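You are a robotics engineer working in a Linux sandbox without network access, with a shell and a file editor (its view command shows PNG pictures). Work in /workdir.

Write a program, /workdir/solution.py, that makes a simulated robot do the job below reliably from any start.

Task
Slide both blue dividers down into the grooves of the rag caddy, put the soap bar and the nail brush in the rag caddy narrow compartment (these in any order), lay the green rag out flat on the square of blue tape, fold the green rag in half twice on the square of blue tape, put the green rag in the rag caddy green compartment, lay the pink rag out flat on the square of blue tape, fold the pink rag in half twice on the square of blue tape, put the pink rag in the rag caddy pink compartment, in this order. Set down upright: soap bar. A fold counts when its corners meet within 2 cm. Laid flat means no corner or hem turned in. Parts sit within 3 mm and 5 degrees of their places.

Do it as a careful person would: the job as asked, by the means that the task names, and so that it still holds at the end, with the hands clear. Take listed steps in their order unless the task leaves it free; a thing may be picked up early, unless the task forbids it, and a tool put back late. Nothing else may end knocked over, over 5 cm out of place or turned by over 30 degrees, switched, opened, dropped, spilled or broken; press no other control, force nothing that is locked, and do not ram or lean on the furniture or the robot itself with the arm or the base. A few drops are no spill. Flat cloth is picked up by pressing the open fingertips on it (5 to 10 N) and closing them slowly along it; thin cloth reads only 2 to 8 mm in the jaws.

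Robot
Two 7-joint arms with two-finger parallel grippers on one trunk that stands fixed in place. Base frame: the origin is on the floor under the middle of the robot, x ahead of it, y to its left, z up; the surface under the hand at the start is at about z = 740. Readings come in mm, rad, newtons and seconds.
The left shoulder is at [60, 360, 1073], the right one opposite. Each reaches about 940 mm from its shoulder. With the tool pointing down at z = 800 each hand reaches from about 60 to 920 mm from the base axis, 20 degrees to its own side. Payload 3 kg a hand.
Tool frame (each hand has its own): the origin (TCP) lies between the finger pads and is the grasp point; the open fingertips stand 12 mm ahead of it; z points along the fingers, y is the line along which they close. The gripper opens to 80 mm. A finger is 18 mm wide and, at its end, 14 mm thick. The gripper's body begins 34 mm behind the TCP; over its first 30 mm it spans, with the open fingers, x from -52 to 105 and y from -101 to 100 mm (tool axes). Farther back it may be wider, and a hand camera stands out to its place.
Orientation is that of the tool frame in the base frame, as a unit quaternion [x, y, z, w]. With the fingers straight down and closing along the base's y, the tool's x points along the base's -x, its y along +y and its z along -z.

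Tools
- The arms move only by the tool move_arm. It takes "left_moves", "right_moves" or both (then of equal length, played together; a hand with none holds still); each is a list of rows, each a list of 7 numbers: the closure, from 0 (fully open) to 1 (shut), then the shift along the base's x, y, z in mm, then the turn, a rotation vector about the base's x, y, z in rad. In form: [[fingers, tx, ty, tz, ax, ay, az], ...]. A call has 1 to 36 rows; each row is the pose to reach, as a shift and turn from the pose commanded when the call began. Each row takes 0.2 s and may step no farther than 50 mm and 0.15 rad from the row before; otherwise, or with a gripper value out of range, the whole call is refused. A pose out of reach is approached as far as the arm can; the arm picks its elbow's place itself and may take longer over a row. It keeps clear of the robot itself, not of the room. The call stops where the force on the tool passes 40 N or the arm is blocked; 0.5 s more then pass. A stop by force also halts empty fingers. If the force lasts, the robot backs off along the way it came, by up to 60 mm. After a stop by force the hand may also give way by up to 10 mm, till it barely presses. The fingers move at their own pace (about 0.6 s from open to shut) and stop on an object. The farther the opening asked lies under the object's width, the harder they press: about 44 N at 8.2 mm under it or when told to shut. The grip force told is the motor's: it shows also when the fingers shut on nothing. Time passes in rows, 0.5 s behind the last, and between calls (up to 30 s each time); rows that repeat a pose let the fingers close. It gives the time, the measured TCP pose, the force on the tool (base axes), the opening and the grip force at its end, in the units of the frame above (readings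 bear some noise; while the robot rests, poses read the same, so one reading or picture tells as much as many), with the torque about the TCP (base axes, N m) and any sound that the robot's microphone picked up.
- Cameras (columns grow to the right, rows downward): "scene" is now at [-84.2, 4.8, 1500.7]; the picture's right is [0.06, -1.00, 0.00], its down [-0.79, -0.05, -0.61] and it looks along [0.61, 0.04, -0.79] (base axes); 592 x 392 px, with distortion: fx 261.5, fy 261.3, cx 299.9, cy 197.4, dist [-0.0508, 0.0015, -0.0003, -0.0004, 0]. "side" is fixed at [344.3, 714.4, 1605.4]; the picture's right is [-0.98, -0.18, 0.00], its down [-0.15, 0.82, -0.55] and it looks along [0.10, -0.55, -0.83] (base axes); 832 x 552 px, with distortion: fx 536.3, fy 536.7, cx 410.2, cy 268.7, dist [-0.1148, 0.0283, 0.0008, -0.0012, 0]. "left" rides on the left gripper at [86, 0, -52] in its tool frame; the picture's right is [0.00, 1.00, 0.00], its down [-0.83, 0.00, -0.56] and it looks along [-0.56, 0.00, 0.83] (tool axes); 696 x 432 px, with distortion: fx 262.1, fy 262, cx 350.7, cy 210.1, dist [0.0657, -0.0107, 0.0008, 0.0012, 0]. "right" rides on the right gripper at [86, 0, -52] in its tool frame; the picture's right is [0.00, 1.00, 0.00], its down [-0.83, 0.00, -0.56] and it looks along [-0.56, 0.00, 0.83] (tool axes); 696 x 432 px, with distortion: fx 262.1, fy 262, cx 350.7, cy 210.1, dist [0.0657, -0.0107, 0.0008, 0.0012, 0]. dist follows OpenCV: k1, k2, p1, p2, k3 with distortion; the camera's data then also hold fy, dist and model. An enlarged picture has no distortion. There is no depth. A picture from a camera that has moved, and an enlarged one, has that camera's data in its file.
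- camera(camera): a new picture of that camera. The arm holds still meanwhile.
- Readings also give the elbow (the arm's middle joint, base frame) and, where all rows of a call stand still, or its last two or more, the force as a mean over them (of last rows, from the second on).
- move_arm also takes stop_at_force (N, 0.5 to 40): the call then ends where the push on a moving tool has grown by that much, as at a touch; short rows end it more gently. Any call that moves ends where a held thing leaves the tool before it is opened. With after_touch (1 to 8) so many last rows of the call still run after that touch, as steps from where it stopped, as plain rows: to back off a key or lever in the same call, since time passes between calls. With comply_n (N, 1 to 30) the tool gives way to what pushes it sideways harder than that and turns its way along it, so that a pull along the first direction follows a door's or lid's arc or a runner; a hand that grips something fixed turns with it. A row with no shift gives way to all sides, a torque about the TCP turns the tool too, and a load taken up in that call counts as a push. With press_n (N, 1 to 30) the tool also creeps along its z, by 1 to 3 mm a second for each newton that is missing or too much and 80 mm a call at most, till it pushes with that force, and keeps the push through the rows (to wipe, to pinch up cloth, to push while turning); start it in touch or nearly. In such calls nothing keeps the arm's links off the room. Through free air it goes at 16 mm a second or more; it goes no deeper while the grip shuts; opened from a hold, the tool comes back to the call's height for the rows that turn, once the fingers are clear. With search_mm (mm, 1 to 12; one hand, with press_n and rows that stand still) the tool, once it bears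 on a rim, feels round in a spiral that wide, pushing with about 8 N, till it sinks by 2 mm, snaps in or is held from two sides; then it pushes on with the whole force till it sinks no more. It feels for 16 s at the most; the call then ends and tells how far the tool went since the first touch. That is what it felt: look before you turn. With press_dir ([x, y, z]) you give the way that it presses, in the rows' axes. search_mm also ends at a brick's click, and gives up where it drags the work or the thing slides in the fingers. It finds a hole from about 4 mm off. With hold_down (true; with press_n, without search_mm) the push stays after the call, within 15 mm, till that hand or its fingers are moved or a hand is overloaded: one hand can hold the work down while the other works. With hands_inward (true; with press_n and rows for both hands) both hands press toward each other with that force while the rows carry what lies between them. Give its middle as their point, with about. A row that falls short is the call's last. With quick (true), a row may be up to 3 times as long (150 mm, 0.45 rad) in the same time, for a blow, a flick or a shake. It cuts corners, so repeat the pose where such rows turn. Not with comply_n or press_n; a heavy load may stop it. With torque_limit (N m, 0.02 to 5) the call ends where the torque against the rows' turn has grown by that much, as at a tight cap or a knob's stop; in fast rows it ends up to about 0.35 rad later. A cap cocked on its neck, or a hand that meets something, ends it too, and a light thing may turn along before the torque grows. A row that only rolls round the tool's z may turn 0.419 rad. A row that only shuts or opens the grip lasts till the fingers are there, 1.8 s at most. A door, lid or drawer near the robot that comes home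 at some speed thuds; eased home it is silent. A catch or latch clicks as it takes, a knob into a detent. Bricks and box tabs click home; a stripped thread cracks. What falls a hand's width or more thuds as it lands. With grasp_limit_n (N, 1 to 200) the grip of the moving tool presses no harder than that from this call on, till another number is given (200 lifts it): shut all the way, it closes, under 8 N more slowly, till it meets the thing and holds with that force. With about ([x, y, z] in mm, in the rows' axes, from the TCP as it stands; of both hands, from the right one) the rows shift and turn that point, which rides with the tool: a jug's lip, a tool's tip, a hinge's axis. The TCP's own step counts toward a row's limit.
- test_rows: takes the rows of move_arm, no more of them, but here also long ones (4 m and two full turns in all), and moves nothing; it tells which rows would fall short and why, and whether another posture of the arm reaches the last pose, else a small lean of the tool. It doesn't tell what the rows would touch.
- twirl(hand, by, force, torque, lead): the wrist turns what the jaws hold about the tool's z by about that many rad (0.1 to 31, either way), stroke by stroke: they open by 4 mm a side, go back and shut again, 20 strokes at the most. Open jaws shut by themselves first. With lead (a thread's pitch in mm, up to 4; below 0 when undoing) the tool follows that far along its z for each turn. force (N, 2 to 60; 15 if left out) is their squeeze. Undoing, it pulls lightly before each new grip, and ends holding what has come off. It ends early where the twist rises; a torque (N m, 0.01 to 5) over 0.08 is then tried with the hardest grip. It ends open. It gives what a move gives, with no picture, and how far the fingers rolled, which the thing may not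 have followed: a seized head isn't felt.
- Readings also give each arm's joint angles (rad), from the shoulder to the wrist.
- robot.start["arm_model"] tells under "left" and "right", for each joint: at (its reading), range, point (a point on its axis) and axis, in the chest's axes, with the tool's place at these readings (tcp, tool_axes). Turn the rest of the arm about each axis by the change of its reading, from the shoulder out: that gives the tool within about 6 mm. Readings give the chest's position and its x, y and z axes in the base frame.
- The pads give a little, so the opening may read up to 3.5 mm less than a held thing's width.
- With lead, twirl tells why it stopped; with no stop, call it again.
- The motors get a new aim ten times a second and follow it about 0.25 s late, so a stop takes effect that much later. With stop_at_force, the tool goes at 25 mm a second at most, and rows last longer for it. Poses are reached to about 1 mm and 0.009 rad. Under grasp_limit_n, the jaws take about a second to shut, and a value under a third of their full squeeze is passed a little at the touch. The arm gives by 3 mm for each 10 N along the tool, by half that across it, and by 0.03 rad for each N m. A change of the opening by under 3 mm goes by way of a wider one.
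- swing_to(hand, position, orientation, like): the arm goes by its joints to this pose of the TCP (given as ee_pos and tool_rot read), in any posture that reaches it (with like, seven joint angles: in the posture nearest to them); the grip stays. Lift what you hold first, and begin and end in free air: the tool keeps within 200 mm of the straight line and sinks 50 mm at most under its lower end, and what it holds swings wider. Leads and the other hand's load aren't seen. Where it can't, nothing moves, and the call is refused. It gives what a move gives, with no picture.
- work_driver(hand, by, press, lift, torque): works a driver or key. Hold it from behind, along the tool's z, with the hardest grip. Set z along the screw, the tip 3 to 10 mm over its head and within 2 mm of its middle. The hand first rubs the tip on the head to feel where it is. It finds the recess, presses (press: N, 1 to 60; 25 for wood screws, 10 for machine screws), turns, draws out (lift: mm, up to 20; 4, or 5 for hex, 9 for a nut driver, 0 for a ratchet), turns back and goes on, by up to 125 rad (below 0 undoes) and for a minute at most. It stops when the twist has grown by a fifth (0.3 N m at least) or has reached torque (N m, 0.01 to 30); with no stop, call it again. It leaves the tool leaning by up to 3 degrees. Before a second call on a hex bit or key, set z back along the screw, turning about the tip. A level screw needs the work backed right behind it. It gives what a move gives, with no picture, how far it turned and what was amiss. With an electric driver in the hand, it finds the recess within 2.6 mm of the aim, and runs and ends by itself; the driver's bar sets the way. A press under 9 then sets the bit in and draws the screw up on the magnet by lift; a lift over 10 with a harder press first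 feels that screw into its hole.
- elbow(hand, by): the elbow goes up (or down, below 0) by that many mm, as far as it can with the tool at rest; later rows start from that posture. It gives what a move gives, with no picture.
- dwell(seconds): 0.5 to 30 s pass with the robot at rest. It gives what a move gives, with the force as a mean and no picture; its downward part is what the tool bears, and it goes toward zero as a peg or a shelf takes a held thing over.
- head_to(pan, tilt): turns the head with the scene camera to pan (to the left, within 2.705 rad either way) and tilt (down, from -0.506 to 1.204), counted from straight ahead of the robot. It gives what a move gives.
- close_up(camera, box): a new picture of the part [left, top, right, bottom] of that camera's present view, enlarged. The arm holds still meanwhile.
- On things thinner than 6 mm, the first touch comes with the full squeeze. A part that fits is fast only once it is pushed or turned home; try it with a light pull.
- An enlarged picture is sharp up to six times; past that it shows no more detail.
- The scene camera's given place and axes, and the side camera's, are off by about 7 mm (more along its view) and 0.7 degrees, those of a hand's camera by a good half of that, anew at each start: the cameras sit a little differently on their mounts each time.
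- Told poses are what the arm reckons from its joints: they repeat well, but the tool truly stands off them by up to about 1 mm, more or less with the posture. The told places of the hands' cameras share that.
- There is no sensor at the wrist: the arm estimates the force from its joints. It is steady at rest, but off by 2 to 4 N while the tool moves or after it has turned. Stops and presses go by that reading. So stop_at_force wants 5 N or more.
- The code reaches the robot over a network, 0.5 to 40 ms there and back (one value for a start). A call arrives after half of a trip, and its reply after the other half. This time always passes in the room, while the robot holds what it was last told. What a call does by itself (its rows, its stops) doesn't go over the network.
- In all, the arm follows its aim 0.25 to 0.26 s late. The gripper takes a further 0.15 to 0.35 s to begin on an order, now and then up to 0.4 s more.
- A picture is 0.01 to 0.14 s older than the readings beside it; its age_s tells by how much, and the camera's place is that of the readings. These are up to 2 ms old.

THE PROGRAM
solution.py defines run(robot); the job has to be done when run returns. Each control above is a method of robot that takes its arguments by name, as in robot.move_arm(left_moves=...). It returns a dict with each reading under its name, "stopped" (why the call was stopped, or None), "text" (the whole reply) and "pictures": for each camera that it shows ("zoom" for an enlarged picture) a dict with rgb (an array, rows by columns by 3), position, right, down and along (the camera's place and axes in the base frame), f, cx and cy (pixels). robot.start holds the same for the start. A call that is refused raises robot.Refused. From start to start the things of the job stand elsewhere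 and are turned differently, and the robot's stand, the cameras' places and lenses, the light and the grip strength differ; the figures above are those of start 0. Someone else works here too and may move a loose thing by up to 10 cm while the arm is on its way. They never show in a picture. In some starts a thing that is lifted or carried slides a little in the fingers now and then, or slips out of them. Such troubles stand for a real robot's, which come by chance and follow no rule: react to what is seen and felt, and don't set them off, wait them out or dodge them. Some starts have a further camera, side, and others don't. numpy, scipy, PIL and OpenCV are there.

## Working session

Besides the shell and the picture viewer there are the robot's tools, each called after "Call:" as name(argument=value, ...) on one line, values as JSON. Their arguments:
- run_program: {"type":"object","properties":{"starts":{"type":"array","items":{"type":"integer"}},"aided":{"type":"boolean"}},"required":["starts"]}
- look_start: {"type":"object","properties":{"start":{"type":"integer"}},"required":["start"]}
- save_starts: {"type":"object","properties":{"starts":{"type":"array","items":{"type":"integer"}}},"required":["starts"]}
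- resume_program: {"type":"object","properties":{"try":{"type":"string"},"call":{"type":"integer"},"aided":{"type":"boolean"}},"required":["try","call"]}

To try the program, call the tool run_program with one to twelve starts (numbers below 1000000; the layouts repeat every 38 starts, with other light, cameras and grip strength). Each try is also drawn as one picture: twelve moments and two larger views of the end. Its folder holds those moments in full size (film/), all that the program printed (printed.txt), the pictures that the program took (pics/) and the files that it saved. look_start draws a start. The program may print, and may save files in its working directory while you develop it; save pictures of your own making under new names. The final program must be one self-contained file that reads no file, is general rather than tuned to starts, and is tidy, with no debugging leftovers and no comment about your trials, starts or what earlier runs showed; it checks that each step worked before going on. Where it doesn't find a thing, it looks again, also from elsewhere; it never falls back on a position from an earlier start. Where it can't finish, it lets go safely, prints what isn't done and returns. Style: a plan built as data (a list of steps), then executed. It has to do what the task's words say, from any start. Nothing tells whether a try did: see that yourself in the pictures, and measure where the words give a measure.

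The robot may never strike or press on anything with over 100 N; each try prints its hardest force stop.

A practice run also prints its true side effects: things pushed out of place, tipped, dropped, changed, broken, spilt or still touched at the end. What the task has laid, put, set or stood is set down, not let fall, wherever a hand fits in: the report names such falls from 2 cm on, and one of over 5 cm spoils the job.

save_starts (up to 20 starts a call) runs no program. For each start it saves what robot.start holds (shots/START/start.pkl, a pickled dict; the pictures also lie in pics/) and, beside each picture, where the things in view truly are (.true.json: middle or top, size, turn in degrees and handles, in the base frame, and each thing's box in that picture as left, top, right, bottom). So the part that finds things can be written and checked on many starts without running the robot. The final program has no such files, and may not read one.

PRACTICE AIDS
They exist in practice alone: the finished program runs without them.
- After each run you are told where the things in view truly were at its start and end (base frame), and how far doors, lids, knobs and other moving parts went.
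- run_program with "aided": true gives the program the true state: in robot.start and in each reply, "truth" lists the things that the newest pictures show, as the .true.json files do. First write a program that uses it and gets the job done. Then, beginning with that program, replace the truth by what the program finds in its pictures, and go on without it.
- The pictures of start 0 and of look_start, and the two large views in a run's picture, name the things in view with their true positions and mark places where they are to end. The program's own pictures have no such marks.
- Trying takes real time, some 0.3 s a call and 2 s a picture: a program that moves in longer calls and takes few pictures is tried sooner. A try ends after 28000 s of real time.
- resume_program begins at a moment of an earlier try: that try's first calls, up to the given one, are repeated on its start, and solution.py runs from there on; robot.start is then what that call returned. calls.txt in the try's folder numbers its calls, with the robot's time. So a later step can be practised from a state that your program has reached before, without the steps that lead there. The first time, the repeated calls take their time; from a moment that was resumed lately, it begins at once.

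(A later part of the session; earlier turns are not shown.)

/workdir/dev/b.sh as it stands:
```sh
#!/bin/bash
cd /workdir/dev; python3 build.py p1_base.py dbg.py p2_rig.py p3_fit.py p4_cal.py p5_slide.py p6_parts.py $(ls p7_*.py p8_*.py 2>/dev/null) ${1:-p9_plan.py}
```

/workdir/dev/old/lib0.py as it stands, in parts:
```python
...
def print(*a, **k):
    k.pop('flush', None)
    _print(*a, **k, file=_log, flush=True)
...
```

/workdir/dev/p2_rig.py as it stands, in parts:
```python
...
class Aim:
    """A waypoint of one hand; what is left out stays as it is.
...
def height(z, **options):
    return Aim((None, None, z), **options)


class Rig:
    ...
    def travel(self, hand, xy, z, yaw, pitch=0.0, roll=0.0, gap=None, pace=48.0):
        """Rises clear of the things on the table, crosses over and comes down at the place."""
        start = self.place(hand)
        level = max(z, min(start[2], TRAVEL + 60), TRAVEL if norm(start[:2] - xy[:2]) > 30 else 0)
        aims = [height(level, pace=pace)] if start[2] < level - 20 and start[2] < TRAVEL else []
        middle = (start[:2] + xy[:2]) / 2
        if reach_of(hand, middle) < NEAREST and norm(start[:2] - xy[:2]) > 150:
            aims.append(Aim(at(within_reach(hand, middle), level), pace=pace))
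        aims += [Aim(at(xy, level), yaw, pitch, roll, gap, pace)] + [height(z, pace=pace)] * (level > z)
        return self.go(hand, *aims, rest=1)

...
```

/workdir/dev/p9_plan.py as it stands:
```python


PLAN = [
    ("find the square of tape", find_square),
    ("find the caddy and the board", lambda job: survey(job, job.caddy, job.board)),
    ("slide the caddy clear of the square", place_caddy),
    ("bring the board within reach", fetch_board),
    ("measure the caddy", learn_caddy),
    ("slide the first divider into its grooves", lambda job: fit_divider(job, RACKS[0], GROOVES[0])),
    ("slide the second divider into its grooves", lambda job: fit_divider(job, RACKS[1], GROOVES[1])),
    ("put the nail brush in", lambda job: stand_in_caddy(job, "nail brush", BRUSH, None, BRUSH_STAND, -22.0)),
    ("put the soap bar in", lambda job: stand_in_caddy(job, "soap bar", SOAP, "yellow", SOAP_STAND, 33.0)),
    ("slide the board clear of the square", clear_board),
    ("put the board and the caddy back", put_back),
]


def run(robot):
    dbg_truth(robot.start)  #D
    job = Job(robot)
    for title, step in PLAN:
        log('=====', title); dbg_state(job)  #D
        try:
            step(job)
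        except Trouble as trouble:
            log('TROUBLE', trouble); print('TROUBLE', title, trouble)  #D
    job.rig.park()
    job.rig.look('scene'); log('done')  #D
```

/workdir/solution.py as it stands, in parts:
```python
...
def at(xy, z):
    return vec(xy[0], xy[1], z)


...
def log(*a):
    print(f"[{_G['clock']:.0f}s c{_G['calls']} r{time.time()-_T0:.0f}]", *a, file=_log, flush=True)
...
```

```bash
cd /workdir; cat dev/p5_slide.py; cat dev/p6_parts.py
```

```text
# ---------------------------------------------------------------- what is known of the table


class Loose:
    """The caddy or the board. A handle is (own place, own heading of the hand, height, open gap, width)."""

    def __init__(self, name, half, model, layers, handles):
        self.name, self.half, self.model, self.layers, self.handles = name, half, model, layers, handles
        self.pose = None
        self.home = None

    def footprint(self, pose=None):
        return to_world(self.pose if pose is None else pose, rectangle(*self.half))

    def spot(self, own):
        return to_world(self.pose, vec(*own))


class Job:
    def __init__(self, robot):
        self.rig = Rig(robot)
        self.square = None
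        self.caddy = Loose("rag caddy", CADDY_OUTER, caddy_model, CADDY_LAYERS,
                           [((x, y), QUARTER, RIM - 1, 38, 7) for y in (20, -110) for x in (-86.5, 86.5)])
        self.board = Loose("divider board", PLATE[:2], board_model, FULL_BOARD_LAYERS,
                           [((x, 0), 0.0, POST_TOP + 2, 80, 66) for x in POSTS])
        self.rags = {}

    def bench(self):
        """Opposite corners of the part of the table that is searched and used."""
        return self.square[:2] + (-205, -490), self.square[:2] + (545, 830)

    def work_area(self):
        """The part of the table that the rags and the hands sweep while a rag is flattened and folded."""
        low, high = self.square[:2] + (-200, -190), vec(725, self.square[1] + 245)
        return rectangle(*(high - low) / 2, (low + high) / 2)


def find_square(job):
    """Finds the tape, and learns from it how the cameras sit."""
    rig = job.rig
    for pan in (None, 0.0, 0.3, -0.3):
        if pan is not None:
            rig.park()
            rig.call("head_to", pan=pan, tilt=0.9)
            rig.look("scene")
        score, rough = match_pose(rig.wide["scene"], TAPE_LAYERS, np.radians(np.arange(-44, 46, 2)),
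                                  vec(100, -600), vec(1000, 600), 4.0)
        if score < 0.25:
            continue
        views = []
        for ahead, aside, above, yaw in ((-110, 150, 280, 0.3), (0, 170, 260, 1.57), (130, 170, 220, 2.6)):
            rig.move({h: [Aim((max(rough[0] + ahead, 430), rough[1] + SIGN[h] * aside, TABLE + above),
                              yaw=-SIGN[h] * yaw, gap=80)] for h in HANDS}, rest=1)
            views += [rig.look(hand) for hand in HANDS]
        rig.park()
        views.append(rig.overview(rough[:2] - 200, rough[:2] + 200))
        job.square = calibrate(rig, views, tape_model, rough, (14.0, 4.0))
        if job.square is not None:
            return
    raise Trouble("the square of tape is not in sight")


def survey(job, *things):
    """Finds things anywhere on the table with the scene camera, turning the head if need be."""
    rig = job.rig
    rig.park()
    low, high = job.bench()
    for pan in (None, 0.45, -0.25, 0.06):
        if pan is not None:
            rig.call("head_to", pan=pan, tilt=0.9)
            rig.look("scene")
        wide = rig.overview(low + (60, 100), high - (60, 150))
        lost = []
        for thing in things:
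            score, pose = match_pose(wide, thing.layers, np.radians(np.arange(0, 360, 4)), low, high)
            if thing.layers is BARE_BOARD_LAYERS:
                pose[2] = thing.pose[2] + wrap(pose[2] - thing.pose[2], math.pi)
            close = rig.overview(pose[:2] - 200, pose[:2] + 200)
            placed, doubt = fit_model([close], thing.model, frame_of(pose), ON_TABLE, (22, 8, 4))
            dbg_pose(f'survey score {score:.2f} doubt {doubt:.2f}', thing.name, pose_of(placed), pose)  #D
            if score > 0.45:
                thing.pose = pose_of(placed) if doubt < 3 else pose
            else:
                lost.append(thing)
        things = lost
        if not things:
            return
    raise Trouble(f"the {things[0].name} is not in sight")


def recheck(job, thing, view):
    """Takes a thing's pose from a hand's picture. False if it is not about where it was."""
    placed, doubt = fit_model([view], thing.model, frame_of(thing.pose), ON_TABLE, (14, 5, 2))
    dbg_pose(f'recheck doubt {doubt:.2f}', thing.name, pose_of(placed))  #D
    if doubt > 1.3:
        return False
    thing.pose = pose_of(placed)
    return True


def inspect(job, thing, hand):
    """Looks down on a thing from across its length. False if it is not about where it was."""
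    xy = within_reach(hand, thing.pose)
    across = thing.pose[2] + (QUARTER if thing is job.board else 0.0)
    yaws = [easy_yaw(hand, xy, across + k * math.pi, 2 * math.pi) for k in (0, 1)]
    yaw = max(yaws, key=lambda a: heading(a) @ (thing.pose[:2] - xy) + 15 * wrist_room(hand, xy, a)
              - 1000 * (wrist_room(hand, xy, a) < 0.3))
    job.rig.travel(hand, within_reach(hand, xy - 15 * heading(yaw)), TABLE + 170, yaw, gap=80)
    return recheck(job, thing, job.rig.look(hand))


def locate(job, thing, hand):
    for _ in range(3):
        if inspect(job, thing, hand):
            return
        survey(job, thing)
    raise Trouble(f"the {thing.name} cannot be made out")


# ---------------------------------------------------------------- sliding the caddy and the board


def poses_between(start, goal, step):
    count = math.ceil((norm(goal[:2] - start[:2]) + 200 * abs(goal[2] - start[2])) / step)
    return np.linspace(start, goal, max(count, 1) + 1)


def obstacles(job, thing):
    other = job.board if thing is job.caddy else job.caddy
    return [other.footprint()] + list(job.rags.values())


def find_hold(job, thing, start, goal, far):
    """A hand, a handle and the hand's first yaw with which the thing slides straight from start to goal."""
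    poses = poses_between(start, goal, 25.0)
    others = obstacles(job, thing)
    for other in others:
        least = min(10.0, *(clearance(thing.footprint(p), other) - 1 for p in (start, goal)))
        if any(clearance(thing.footprint(p), other) < least for p in poses):
            return None
    holds = []
    for hand, (rank, handle) in itertools.product(HANDS, enumerate(thing.handles)):
        own, across, _, gap, _ = handle
        spots = [to_world(p, vec(*own)) for p in poses]
        if not all(reaches(hand, xy, 315, far) for xy in spots):
            continue
        fingers = to_world(vec(*own, across), rectangle(12, gap / 2 + 16))
        if any(clearance(to_world(p, fingers), others[0]) < 0 for p in poses):
            continue
        yaw = easy_yaw(hand, (spots[0] + spots[-1]) / 2, (start[2] + goal[2]) / 2 + across) - (goal[2] - start[2]) / 2
        if all(wrist_room(hand, xy, yaw + p[2] - start[2]) > 0.3 for xy, p in zip(spots, poses)):
            holds.append((max(reach_of(hand, xy) for xy in spots) + 40 * rank, hand, handle, yaw))
    return min(holds, key=lambda hold: hold[0])[1:] if holds else None


def plan_slide(job, thing, near, suits):
    """The first leg of a way, of one or two legs, to the pose nearest to near that suits."""
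    far = 850.0 if thing.layers is FULL_BOARD_LAYERS else STRETCHED
    low, high = job.bench()

    def poses_round(centre, step, turns):
        shifts = np.arange(-420, 421, step)
        offsets = np.array(list(itertools.product(shifts, shifts, turns)))
        cost = np.hypot(offsets[:, 0], offsets[:, 1]) + 160 * np.abs(offsets[:, 2])
        for pose in centre + offsets[np.argsort(cost)]:
            if any(reaches(hand, to_world(pose, vec(*handle[0])), 315, STRETCHED)
                   for hand in HANDS for handle in thing.handles):
                yield pose

    def is_free(pose):
        corners = thing.footprint(pose)
        room = 3.0 if thing.home is not None and norm(pose[:2] - thing.home[:2]) < 35 else 18.0
        return (corners > low).all() and (corners < high).all() and all(
            clearance(corners, other) > room for other in obstacles(job, thing))

    centre = np.r_[near[:2], thing.pose[2] + wrap(near[2] - thing.pose[2])]
    fine = (centre + vec(x, y, 0) for x, y in sorted(itertools.product(range(-28, 29, 7), repeat=2), key=norm))
    poses = itertools.chain(fine, poses_round(centre, 20, np.arange(-6, 7) * 0.26))
    goals = list(itertools.islice((pose for pose in poses if suits(pose) and is_free(pose)), 150))
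    for goal in goals:
        hold = find_hold(job, thing, thing.pose, goal, far)
        if hold:
            return goal, hold
    for via in itertools.islice(filter(is_free, poses_round(thing.pose, 60, np.arange(-2, 3) * 0.5)), 150):
        hold = find_hold(job, thing, thing.pose, via, far)
        if hold and any(find_hold(job, thing, via, goal, STRETCHED) for goal in goals[::12]):
            return via, hold
    return None


def slide(job, thing, goal, hold):
    """Takes the thing by a handle and slides it along the table, unless it has been moved meanwhile."""
    rig = job.rig
    hand, (own, _, level, gap, width), yaw = hold
    planned = thing.pose
    rig.park(OTHER[hand])
    locate(job, thing, hand)
    if norm(thing.footprint() - thing.footprint(planned)) > 40:
        return
    yaw += wrap(thing.pose[2] - planned[2])
    grip = thing.spot(own)
    leaning = lean(hand, grip, yaw) if reach_of(hand, grip) > STRETCHED else {"pitch": 0.0, "roll": 0.0}
    z = TABLE + level + 12 * abs(leaning["roll"])
    above = at(grip, z) - 55 * attitude(yaw, **leaning)[:, 2]
    rig.travel(hand, above, above[2], yaw, **leaning, gap=gap)
    blocked = rig.go(hand, Aim(at(grip, z), pace=12), stop_at_force=12)
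    if not blocked:
        rig.go(hand, Aim(gap=0))
        say(rig, 'slide grip', hand)  #D
    if not blocked and abs(rig.width(hand) - width) < 5 + width / 6:
        start = thing.pose
        if thing.home is None:
            thing.home = start
        goal = np.r_[goal[:2], start[2] + wrap(goal[2] - start[2])]
        rig.go(hand, *[Aim(at(to_world(p, vec(*own)), z + 0.3), yaw + p[2] - start[2])
                       for p in poses_between(start, goal, 9.0)[1:]], stop_at_force=25)
        say(rig, 'slid', hand)  #D
        angle = start[2] + rig.state(hand)[3] - yaw
        thing.pose = np.r_[rig.place(hand)[:2] - to_world(vec(0, 0, angle), vec(*own)), angle]
    rig.go(hand, Aim(gap=gap))
    rig.go(hand, Aim(rig.place(hand) - 60 * rig.tool(hand)[:3, 2], pace=25))
    locate(job, thing, hand)


def shift(job, thing, near, suits):
    """Slides a thing till its pose suits; suits takes a pose and the margin to keep."""
    for _ in range(6):
        if suits(thing.pose, 0.0):
            return
        leg = plan_slide(job, thing, near(), lambda pose: suits(pose, 8.0))
        log('plan', thing.name, thing.pose, leg)  #D
        if leg is None:
            break
        slide(job, thing, *leg)
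    if not suits(thing.pose, 0.0):
        raise Trouble(f"the {thing.name} could not be slid where it is needed")


def place_caddy(job):
    """Puts the caddy beside the work area with all its compartments in the left hand's reach."""
    spots = np.array([(x, y) for x in (-55, 55) for y in (MATS["green"], MATS["pink"], NARROW)])

    def suits(pose, margin):
        return clearance(job.caddy.footprint(pose), job.work_area()) >= margin and all(
            reaches("left", xy, NEAREST - 10 + margin, FARTHEST - margin) for xy in to_world(pose, spots))

    shift(job, job.caddy, lambda: job.caddy.pose, suits)


def fetch_board(job):
    """Brings all that stands on the board into the left hand's reach."""
    spots = np.array([*RACKS, SOAP_STAND, BRUSH_STAND])

    def suits(pose, margin):
        return clearance(job.board.footprint(pose), job.caddy.footprint()) >= 22 + margin and all(
            reaches("left", xy, NEAREST + margin, FARTHEST - margin) for xy in to_world(pose, spots))

    shift(job, job.board, lambda: job.board.pose, suits)


def clear_board(job):
    """Slides the empty board out of the work area, as near to where it belongs as may be."""
    board = job.board
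    board.layers = BARE_BOARD_LAYERS
    shift(job, board, lambda: board.pose if board.home is None else board.home,
          lambda pose, margin: clearance(board.footprint(pose), job.work_area()) >= margin)


def put_back(job):
    """Returns the board and the caddy to where they stood."""
    moved = [thing for thing in (job.board, job.caddy) if thing.home is not None]
    job.rags.clear()
    survey(job, *moved)
    for attempt, thing in enumerate(moved + moved):
        def suits(pose, margin):
            return norm(pose[:2] - thing.home[:2]) <= 38 - margin and abs(wrap(pose[2] - thing.home[2])) < 0.3

        try:
            shift(job, thing, lambda: thing.home, suits)
        except Trouble:
            if attempt >= len(moved):
                raise


# ---------------------------------------------------------------- the dividers, the soap and the brush


class Part:
    """A box-shaped part. The jaws close along its own y, above its middle by lift."""

    def __init__(self, name, half, colour, stand, lift, gap):
        self.name, self.half, self.colour, self.stand, self.lift, self.gap = name, half, colour, stand, lift, gap
        self.model = box_model(half, colour)
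        self.on_board = True

    def standing(self, pose, own, yaw=0.0):
        return frame_of(np.r_[to_world(pose, vec(*own)), pose[2] + yaw], TABLE + FLOOR + self.half[2])

    def in_jaws(self, rig):
        return abs(rig.width("left") - 2 * self.half[1] + 1) < 4


class Dropped(Exception):
    """A part has left the jaws."""


def learn_caddy(job):
    """Measures the caddy from both sides, which also shows how the left camera sits."""
    rig, caddy = job.rig, job.caddy
    rig.park("right")
    for _ in range(3):
        locate(job, caddy, "left")
        views = []
        for groove, turned in ((GROOVES[0], False), (GROOVES[0], True), (MATS["pink"] + 40, True), (GROOVES[1], False)):
            xy = caddy.spot((0, groove))
            yaw = easy_yaw("left", xy, caddy.pose[2])
            if turned:
                yaw = max(yaw + vec(-math.pi, -2.4, math.pi, 2.4), key=lambda a: min(wrist_room("left", xy, a), 0.3))
            rig.go("left", Aim(at(xy, TABLE + 120), yaw, 0, 0, 80), rest=1)
            views.append(rig.look("left"))
        pose = calibrate(rig, views, caddy_model, caddy.pose, (5.0, 2.0))
        if pose is not None:
            caddy.pose = pose
            dbg_pose('learnt', caddy.name, pose)  #D
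            return
    raise Trouble("the caddy cannot be measured")


def grip_part(rig, part, placed):
    """Takes an upright part from above. Gives its frame as seen from the tool, or None if it is not caught."""
    xy = placed[:2, 3]
    yaw = easy_yaw("left", xy, pose_of(placed)[2])
    rig.travel("left", xy, placed[2, 3] + part.half[2] + 20, yaw, gap=part.gap)
    blocked = rig.go("left", Aim(at(xy, placed[2, 3] + part.lift), yaw, pace=10), stop_at_force=10)
    if not blocked:
        rig.go("left", Aim(gap=0))
        say(rig, 'grip ' + part.name, 'left')  #D
        if part.in_jaws(rig):
            return frame((0, 0, rig.place("left")[2] - placed[2, 3]), DOWN)
    rig.go("left", Aim(gap=part.gap))
    rig.go("left", height(TRAVEL))
    return None


def take_from_board(job, part):
    rig = job.rig
    for _ in range(3):
        locate(job, job.board, "left")
        if not reaches("left", job.board.spot(part.stand), NEAREST - 20, STRETCHED):
            fetch_board(job)
            continue
        placed = part.standing(job.board.pose, part.stand)
        if part.colour:
            rig.travel("left", placed[:2, 3], TABLE + 120, easy_yaw("left", placed[:2, 3], job.board.pose[2]))
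            placed, doubt = fit_model([rig.look("left")], part.model, placed, ON_TABLE, (8, 3, 1.5))
            dbg_box(f'on board doubt {doubt:.2f}', part.name, placed)  #D
            if doubt > 3:
                continue
        held = grip_part(rig, part, placed)
        if held is not None:
            part.on_board = False
            return held
    part.on_board = False
    raise Dropped


def bring(rig, part, held, goal, above, **options):
    """Moves the held part to above its goal. Returns why the move stopped, or None."""
    tool = goal @ np.linalg.inv(held)
    tool[2, 3] += above
    stopped = rig.go("left", rig.aim_at("left", tool, pace=options.pop("pace", 40.0)), **options)
    if not part.in_jaws(rig):
        raise Dropped
    return stopped


def lift_part(rig, part):
    rig.go("left", height(rig.place("left")[2] + 18, pace=9), height(TABLE + 112, pace=30))
    if not part.in_jaws(rig):
        raise Dropped


def seat_of(job, part, own, yaw=0.0):
    """The part's frame in the caddy, turned end for end if that suits the wrist better."""
    pose = job.caddy.pose
    return part.standing(pose, own, easy_yaw("left", to_world(pose, vec(*own)), pose[2] + yaw) - pose[2])


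def refresh(job, part, held):
    """Looks past the held part at the caddy, and at how a divider now sits in the jaws."""
    rig = job.rig
    view = rig.look("left")
    if not recheck(job, job.caddy, view):
        survey(job, job.caddy)
        return None
    if part.half is not DIVIDER:
        return held
    tool = rig.tool("left")
    close = rig.zoom("left", carried(tool @ held, [[-20, 0, 23], [96, 0, 23]]))
    placed, doubt = fit_model([view, close], part.model, tool @ held, IN_JAWS, (16, 6, 2, 1))
    dbg_box(f'in jaws doubt {doubt:.2f} {(np.linalg.inv(tool) @ placed)[:3, 3]}', part.name, placed); keep([view, close], 'jaws', tool=tool, held=held)  #D
    return np.linalg.inv(tool) @ placed


def insert_divider(job, part, held, groove):
    """Lowers the held divider into its grooves, feeling round for them where it bears on the rim."""
    rig = job.rig
    lift_part(rig, part)
    for _ in range(3):
        bring(rig, part, held, seat_of(job, part, (0, groove)), 72, rest=1)
        seen = refresh(job, part, held)
        if seen is not None:
            held = seen
            break
    for miss in ((0, 0), (0, 0), (0, 1), (0, -1), (1, 0), (-1, 0), (1, 1), (-1, -1), (1, -1), (-1, 1)):
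        bring(rig, part, held, seat_of(job, part, (0, groove)), 40, pace=20, rest=1)
        seen = refresh(job, part, held)
        if seen is None:
            return False
        held = seen
        goal = seat_of(job, part, vec(0, groove) + miss)
        for _ in range(2):
            bring(rig, part, held, goal, 37, rest=1)
        if not bring(rig, part, held, goal, 27, pace=1.5, stop_at_force=8):
            bring(rig, part, held, goal, -1.5, pace=4, stop_at_force=14)
        short = (rig.tool("left") @ held)[2, 3] - goal[2, 3]
        say(rig, f'inserted short {short:.1f}', 'left')  #D
        if short < 20:
            return True
    return False


def let_go(rig, gap):
    rig.go("left", Aim(gap=gap))
    rig.go("left", height(TABLE + 75, pace=20), height(TABLE + 125), rest=1)


def divider_misfit(job, part, groove):
    """How far the divider's higher end stands above its seat; None if it is not in the grooves."""
    rig = job.rig
    goal = seat_of(job, part, (0, groove))
    aside = job.caddy.spot((0, groove - 70))
    rig.travel("left", aside, TABLE + 135, pose_of(goal)[2], gap=80)
    view = rig.look("left")
    if not recheck(job, job.caddy, view):
        locate(job, job.caddy, "left")
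        return divider_misfit(job, part, groove)
    goal = seat_of(job, part, (0, groove))

    def top_edges(eye):
        marks = box_marks(part.half, eye, 3.0)
        return [(marks[marks[:, 0, 2] > part.half[2] - 1], step_from("blue"))]

    placed, doubt = fit_model([view], top_edges, goal, (2, 4), (14, 4, 2))
    dbg_box(f'seated doubt {doubt:.2f}', part.name, placed); keep([view], 'seated', goal=goal)  #D
    if doubt > 3:
        return None
    return float(carried(np.linalg.inv(goal) @ placed, [[-86, 0, 0], [86, 0, 0]])[:, 2].max())


def press_divider(job, groove):
    rig = job.rig
    for x in (0, -50, 50):
        xy = job.caddy.spot((x, groove))
        rig.travel("left", xy, TABLE + 95, easy_yaw("left", xy, job.caddy.pose[2] + QUARTER), gap=0)
        rig.go("left", height(TOUCH + FLOOR + 2 * DIVIDER[2] - 3, pace=4), stop_at_force=12)
        rig.go("left", height(TABLE + 95))


def fit_divider(job, rack, groove):
    part = Part("divider", DIVIDER, "blue", rack, 10.0, 26.0)
    for _ in range(5):
        try:
            held = take_from_board(job, part) if part.on_board else recover(job, part)
            inserted = insert_divider(job, part, held, groove)
        except Dropped:
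            job.rig.go("left", Aim(gap=part.gap), height(TRAVEL))
            continue
        if not inserted:
            raise Trouble("a divider does not find its grooves")
        let_go(job.rig, part.gap)
        for _ in range(3):
            misfit = divider_misfit(job, part, groove)
            log('misfit', misfit)  #D
            if misfit is None:
                break
            if misfit < 1.8:
                return
            press_divider(job, groove)
    raise Trouble("a divider is not in its grooves")


def set_in_narrow(job, part, held, x):
    """Stands the held part in the narrow compartment."""
    rig = job.rig
    lift_part(rig, part)
    for miss in (0, 0, 4, -4, 0):
        bring(rig, part, held, seat_of(job, part, (x, NARROW), QUARTER), 62, rest=1)
        if refresh(job, part, held) is None:
            continue
        goal = seat_of(job, part, (x, NARROW + miss), QUARTER)
        bring(rig, part, held, goal, 58)
        bring(rig, part, held, goal, -1.0, pace=4, stop_at_force=7)
        short = (rig.tool("left") @ held)[2, 3] - goal[2, 3]
        say(rig, f'set short {short:.1f}', 'left')  #D
        if short < 14:
            let_go(rig, 2 * part.half[1] + 5)
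            return
    raise Trouble(f"the {part.name} does not go into the narrow compartment")


def push_to_end(job, part, x):
    """Pushes a part along the narrow compartment to its end, which leaves room for the fingers and the next part."""
    rig, caddy = job.rig, job.caddy
    behind = part.half[1] + 14
    start, end = caddy.spot((x + behind + 12, NARROW)), caddy.spot((2 - CADDY_INNER[0] + part.half[1] + behind, NARROW))
    rig.travel("left", start, TABLE + 75, easy_yaw("left", start, caddy.pose[2] + QUARTER), gap=0)
    if not rig.go("left", height(TABLE + 32, pace=10), stop_at_force=8):
        rig.go("left", Aim(at(end, TABLE + 32), pace=4), stop_at_force=8)
        rig.go("left", Aim(at((rig.place("left")[:2] * 3 + start) / 4, TABLE + 34)))
    rig.go("left", height(TABLE + 75, pace=20), height(TABLE + 125), rest=1)


def stand_in_caddy(job, name, half, colour, stand, x):
    part = Part(name, half, colour, stand, 8.0, 80.0)
    for _ in range(5):
        try:
            held = take_from_board(job, part) if part.on_board else recover(job, part)
            set_in_narrow(job, part, held, x)
        except Dropped:
            job.rig.go("left", Aim(gap=part.gap), height(TRAVEL))
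            continue
        if x < 0:
            push_to_end(job, part, x)
        job.rig.go("left", Aim(gap=80)); keep([job.rig.look('left')], 'narrow'); log('truth', _G['truth'].get(name))  #D
        return
    raise Trouble(f"the {name} is not in the narrow compartment")


def recover(job, part):
    job.rig.park()  #D
    views = [job.rig.overview(*job.bench())]  #D
    for thing in (job.caddy, job.board):  #D
        inspect(job, thing, 'left'); views.append(job.rig.wide['left'])  #D
    keep(views, 'lost'); log('LOST', part.name, _G['truth'].get(part.name) or _G['truth'].get('dividers'))  #D
    raise Trouble(f"the {part.name} is lost")
```

```bash
cd /workdir/dev; python3 - <<'E'
s=open('p2_rig.py').read()
s=s.replace("""        aims += [Aim(at(xy, level), yaw, pitch, roll, gap, pace)] + [height(z, pace=pace)] * (level > z)
""","""        aims.append(Aim(at(xy, level), yaw, pitch, roll, gap, pace))
        if level > z:
            aims.append(height(z, pace=pace))
""")
open('p2_rig.py','w').write(s)
s=open('p9_plan.py').read()
s=s.replace("""            log('TROUBLE', trouble); print('TROUBLE', title, trouble)  #D
""","""            log('TROUBLE', trouble); print('TROUBLE', title, trouble)  #D
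        except Exception:  #D
            import traceback; log(traceback.format_exc()); print('CRASH', title); break  #D
""")
open('p9_plan.py','w').write(s)
E
./b.sh; python3 -m pyflakes ../solution.py 2>&1 | head; cat build.py
```

```text
1289 lines
python3.13: No module named pyflakes
import sys,re
final='--final' in sys.argv
files=[a for a in sys.argv[1:] if not a.startswith('--')]
s=''.join(open('/workdir/dev/'+f).read() for f in files)
if final: s=''.join(l for l in s.splitlines(True) if not l.rstrip().endswith('#D'))
open('/workdir/solution.py','w').write(s)
compile(s,'solution.py','exec')
print(len(s.splitlines()),'lines')
```

Call:
run_program(starts=[0], aided=true)

```text
start 0: the program ran to its end; ended at 302 s after 258 calls; force stops 0; side effects: rag brush was dropped, not set down; picture: runs/030_start0/film.png
truly, at the start (base frame, mm): rag caddy middle [506.0, 347.0, 760.0], turned 117.0 degrees; divider middle [553.0, 33.0, 769.0], turned 16.0 degrees; divider middle [541.0, 76.0, 769.0], turned 16.0 degrees; soap bar middle [676.0, 90.0, 764.0], turned 106.0 degrees; rag caddy narrow compartment top [351.0, 269.0, 746.0], turned 117.0 degrees; nail brush middle [737.0, 107.0, 764.0], turned 106.0 degrees; green rag middle [355.0, -306.0, 757.0], its own corners [[285.0, -381.0, 741.0], [346.0, -305.0, 741.0], [380.0, -184.0, 741.0], [313.0, -342.0, 742.0]], 26% lying open; square of blue tape top [440.0, -40.0, 740.0], turned -90.0 degrees; rag caddy green compartment top [604.0, 395.0, 746.0], turned 117.0 degrees; pink rag middle [601.0, -301.0, 761.0], its own corners [[634.0, -337.0, 746.0], [663.0, -238.0, 766.0], [635.0, -250.0, 762.0], [533.0, -394.0, 741.0]], 29% lying open; rag caddy pink compartment top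 [449.0, 318.0, 746.0], turned 117.0 degrees; divider board middle [610.0, 72.0, 750.0], turned 16.0 degrees
truly, at the end (base frame, mm): rag caddy middle [507.0, 348.0, 760.0], turned 117.0 degrees; divider middle [657.0, 221.0, 743.0], turned -80.0 degrees; divider middle [386.0, 228.0, 774.0], turned -70.0 degrees; soap bar middle [675.0, 90.0, 764.0], turned 105.0 degrees; rag caddy narrow compartment top [353.0, 269.0, 746.0], turned 117.0 degrees; nail brush middle [581.0, 126.0, 753.0], turned 18.0 degrees; green rag middle [355.0, -306.0, 757.0], its own corners [[285.0, -381.0, 741.0], [346.0, -305.0, 741.0], [380.0, -184.0, 741.0], [313.0, -342.0, 742.0]], 26% lying open; square of blue tape top [440.0, -40.0, 740.0], turned -90.0 degrees; rag caddy green compartment top [604.0, 398.0, 746.0], turned 117.0 degrees; pink rag middle [601.0, -301.0, 761.0], its own corners [[634.0, -337.0, 746.0], [663.0, -238.0, 766.0], [635.0, -250.0, 762.0], [533.0, -394.0, 741.0]], 29% lying open; rag caddy pink compartment top [450.0, 318.0, 746.0], turned 117.0 degrees
TROUBLE slide the first divider into its grooves a divider does not find its grooves
TROUBLE slide the second divider into its grooves a divider does not find its grooves
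TROUBLE put the nail brush in the nail brush does not go into the narrow compartment
TROUBLE put the soap bar in the soap bar is lost
TROUBLE slide the board clear of the square the divider board cannot be made out
```

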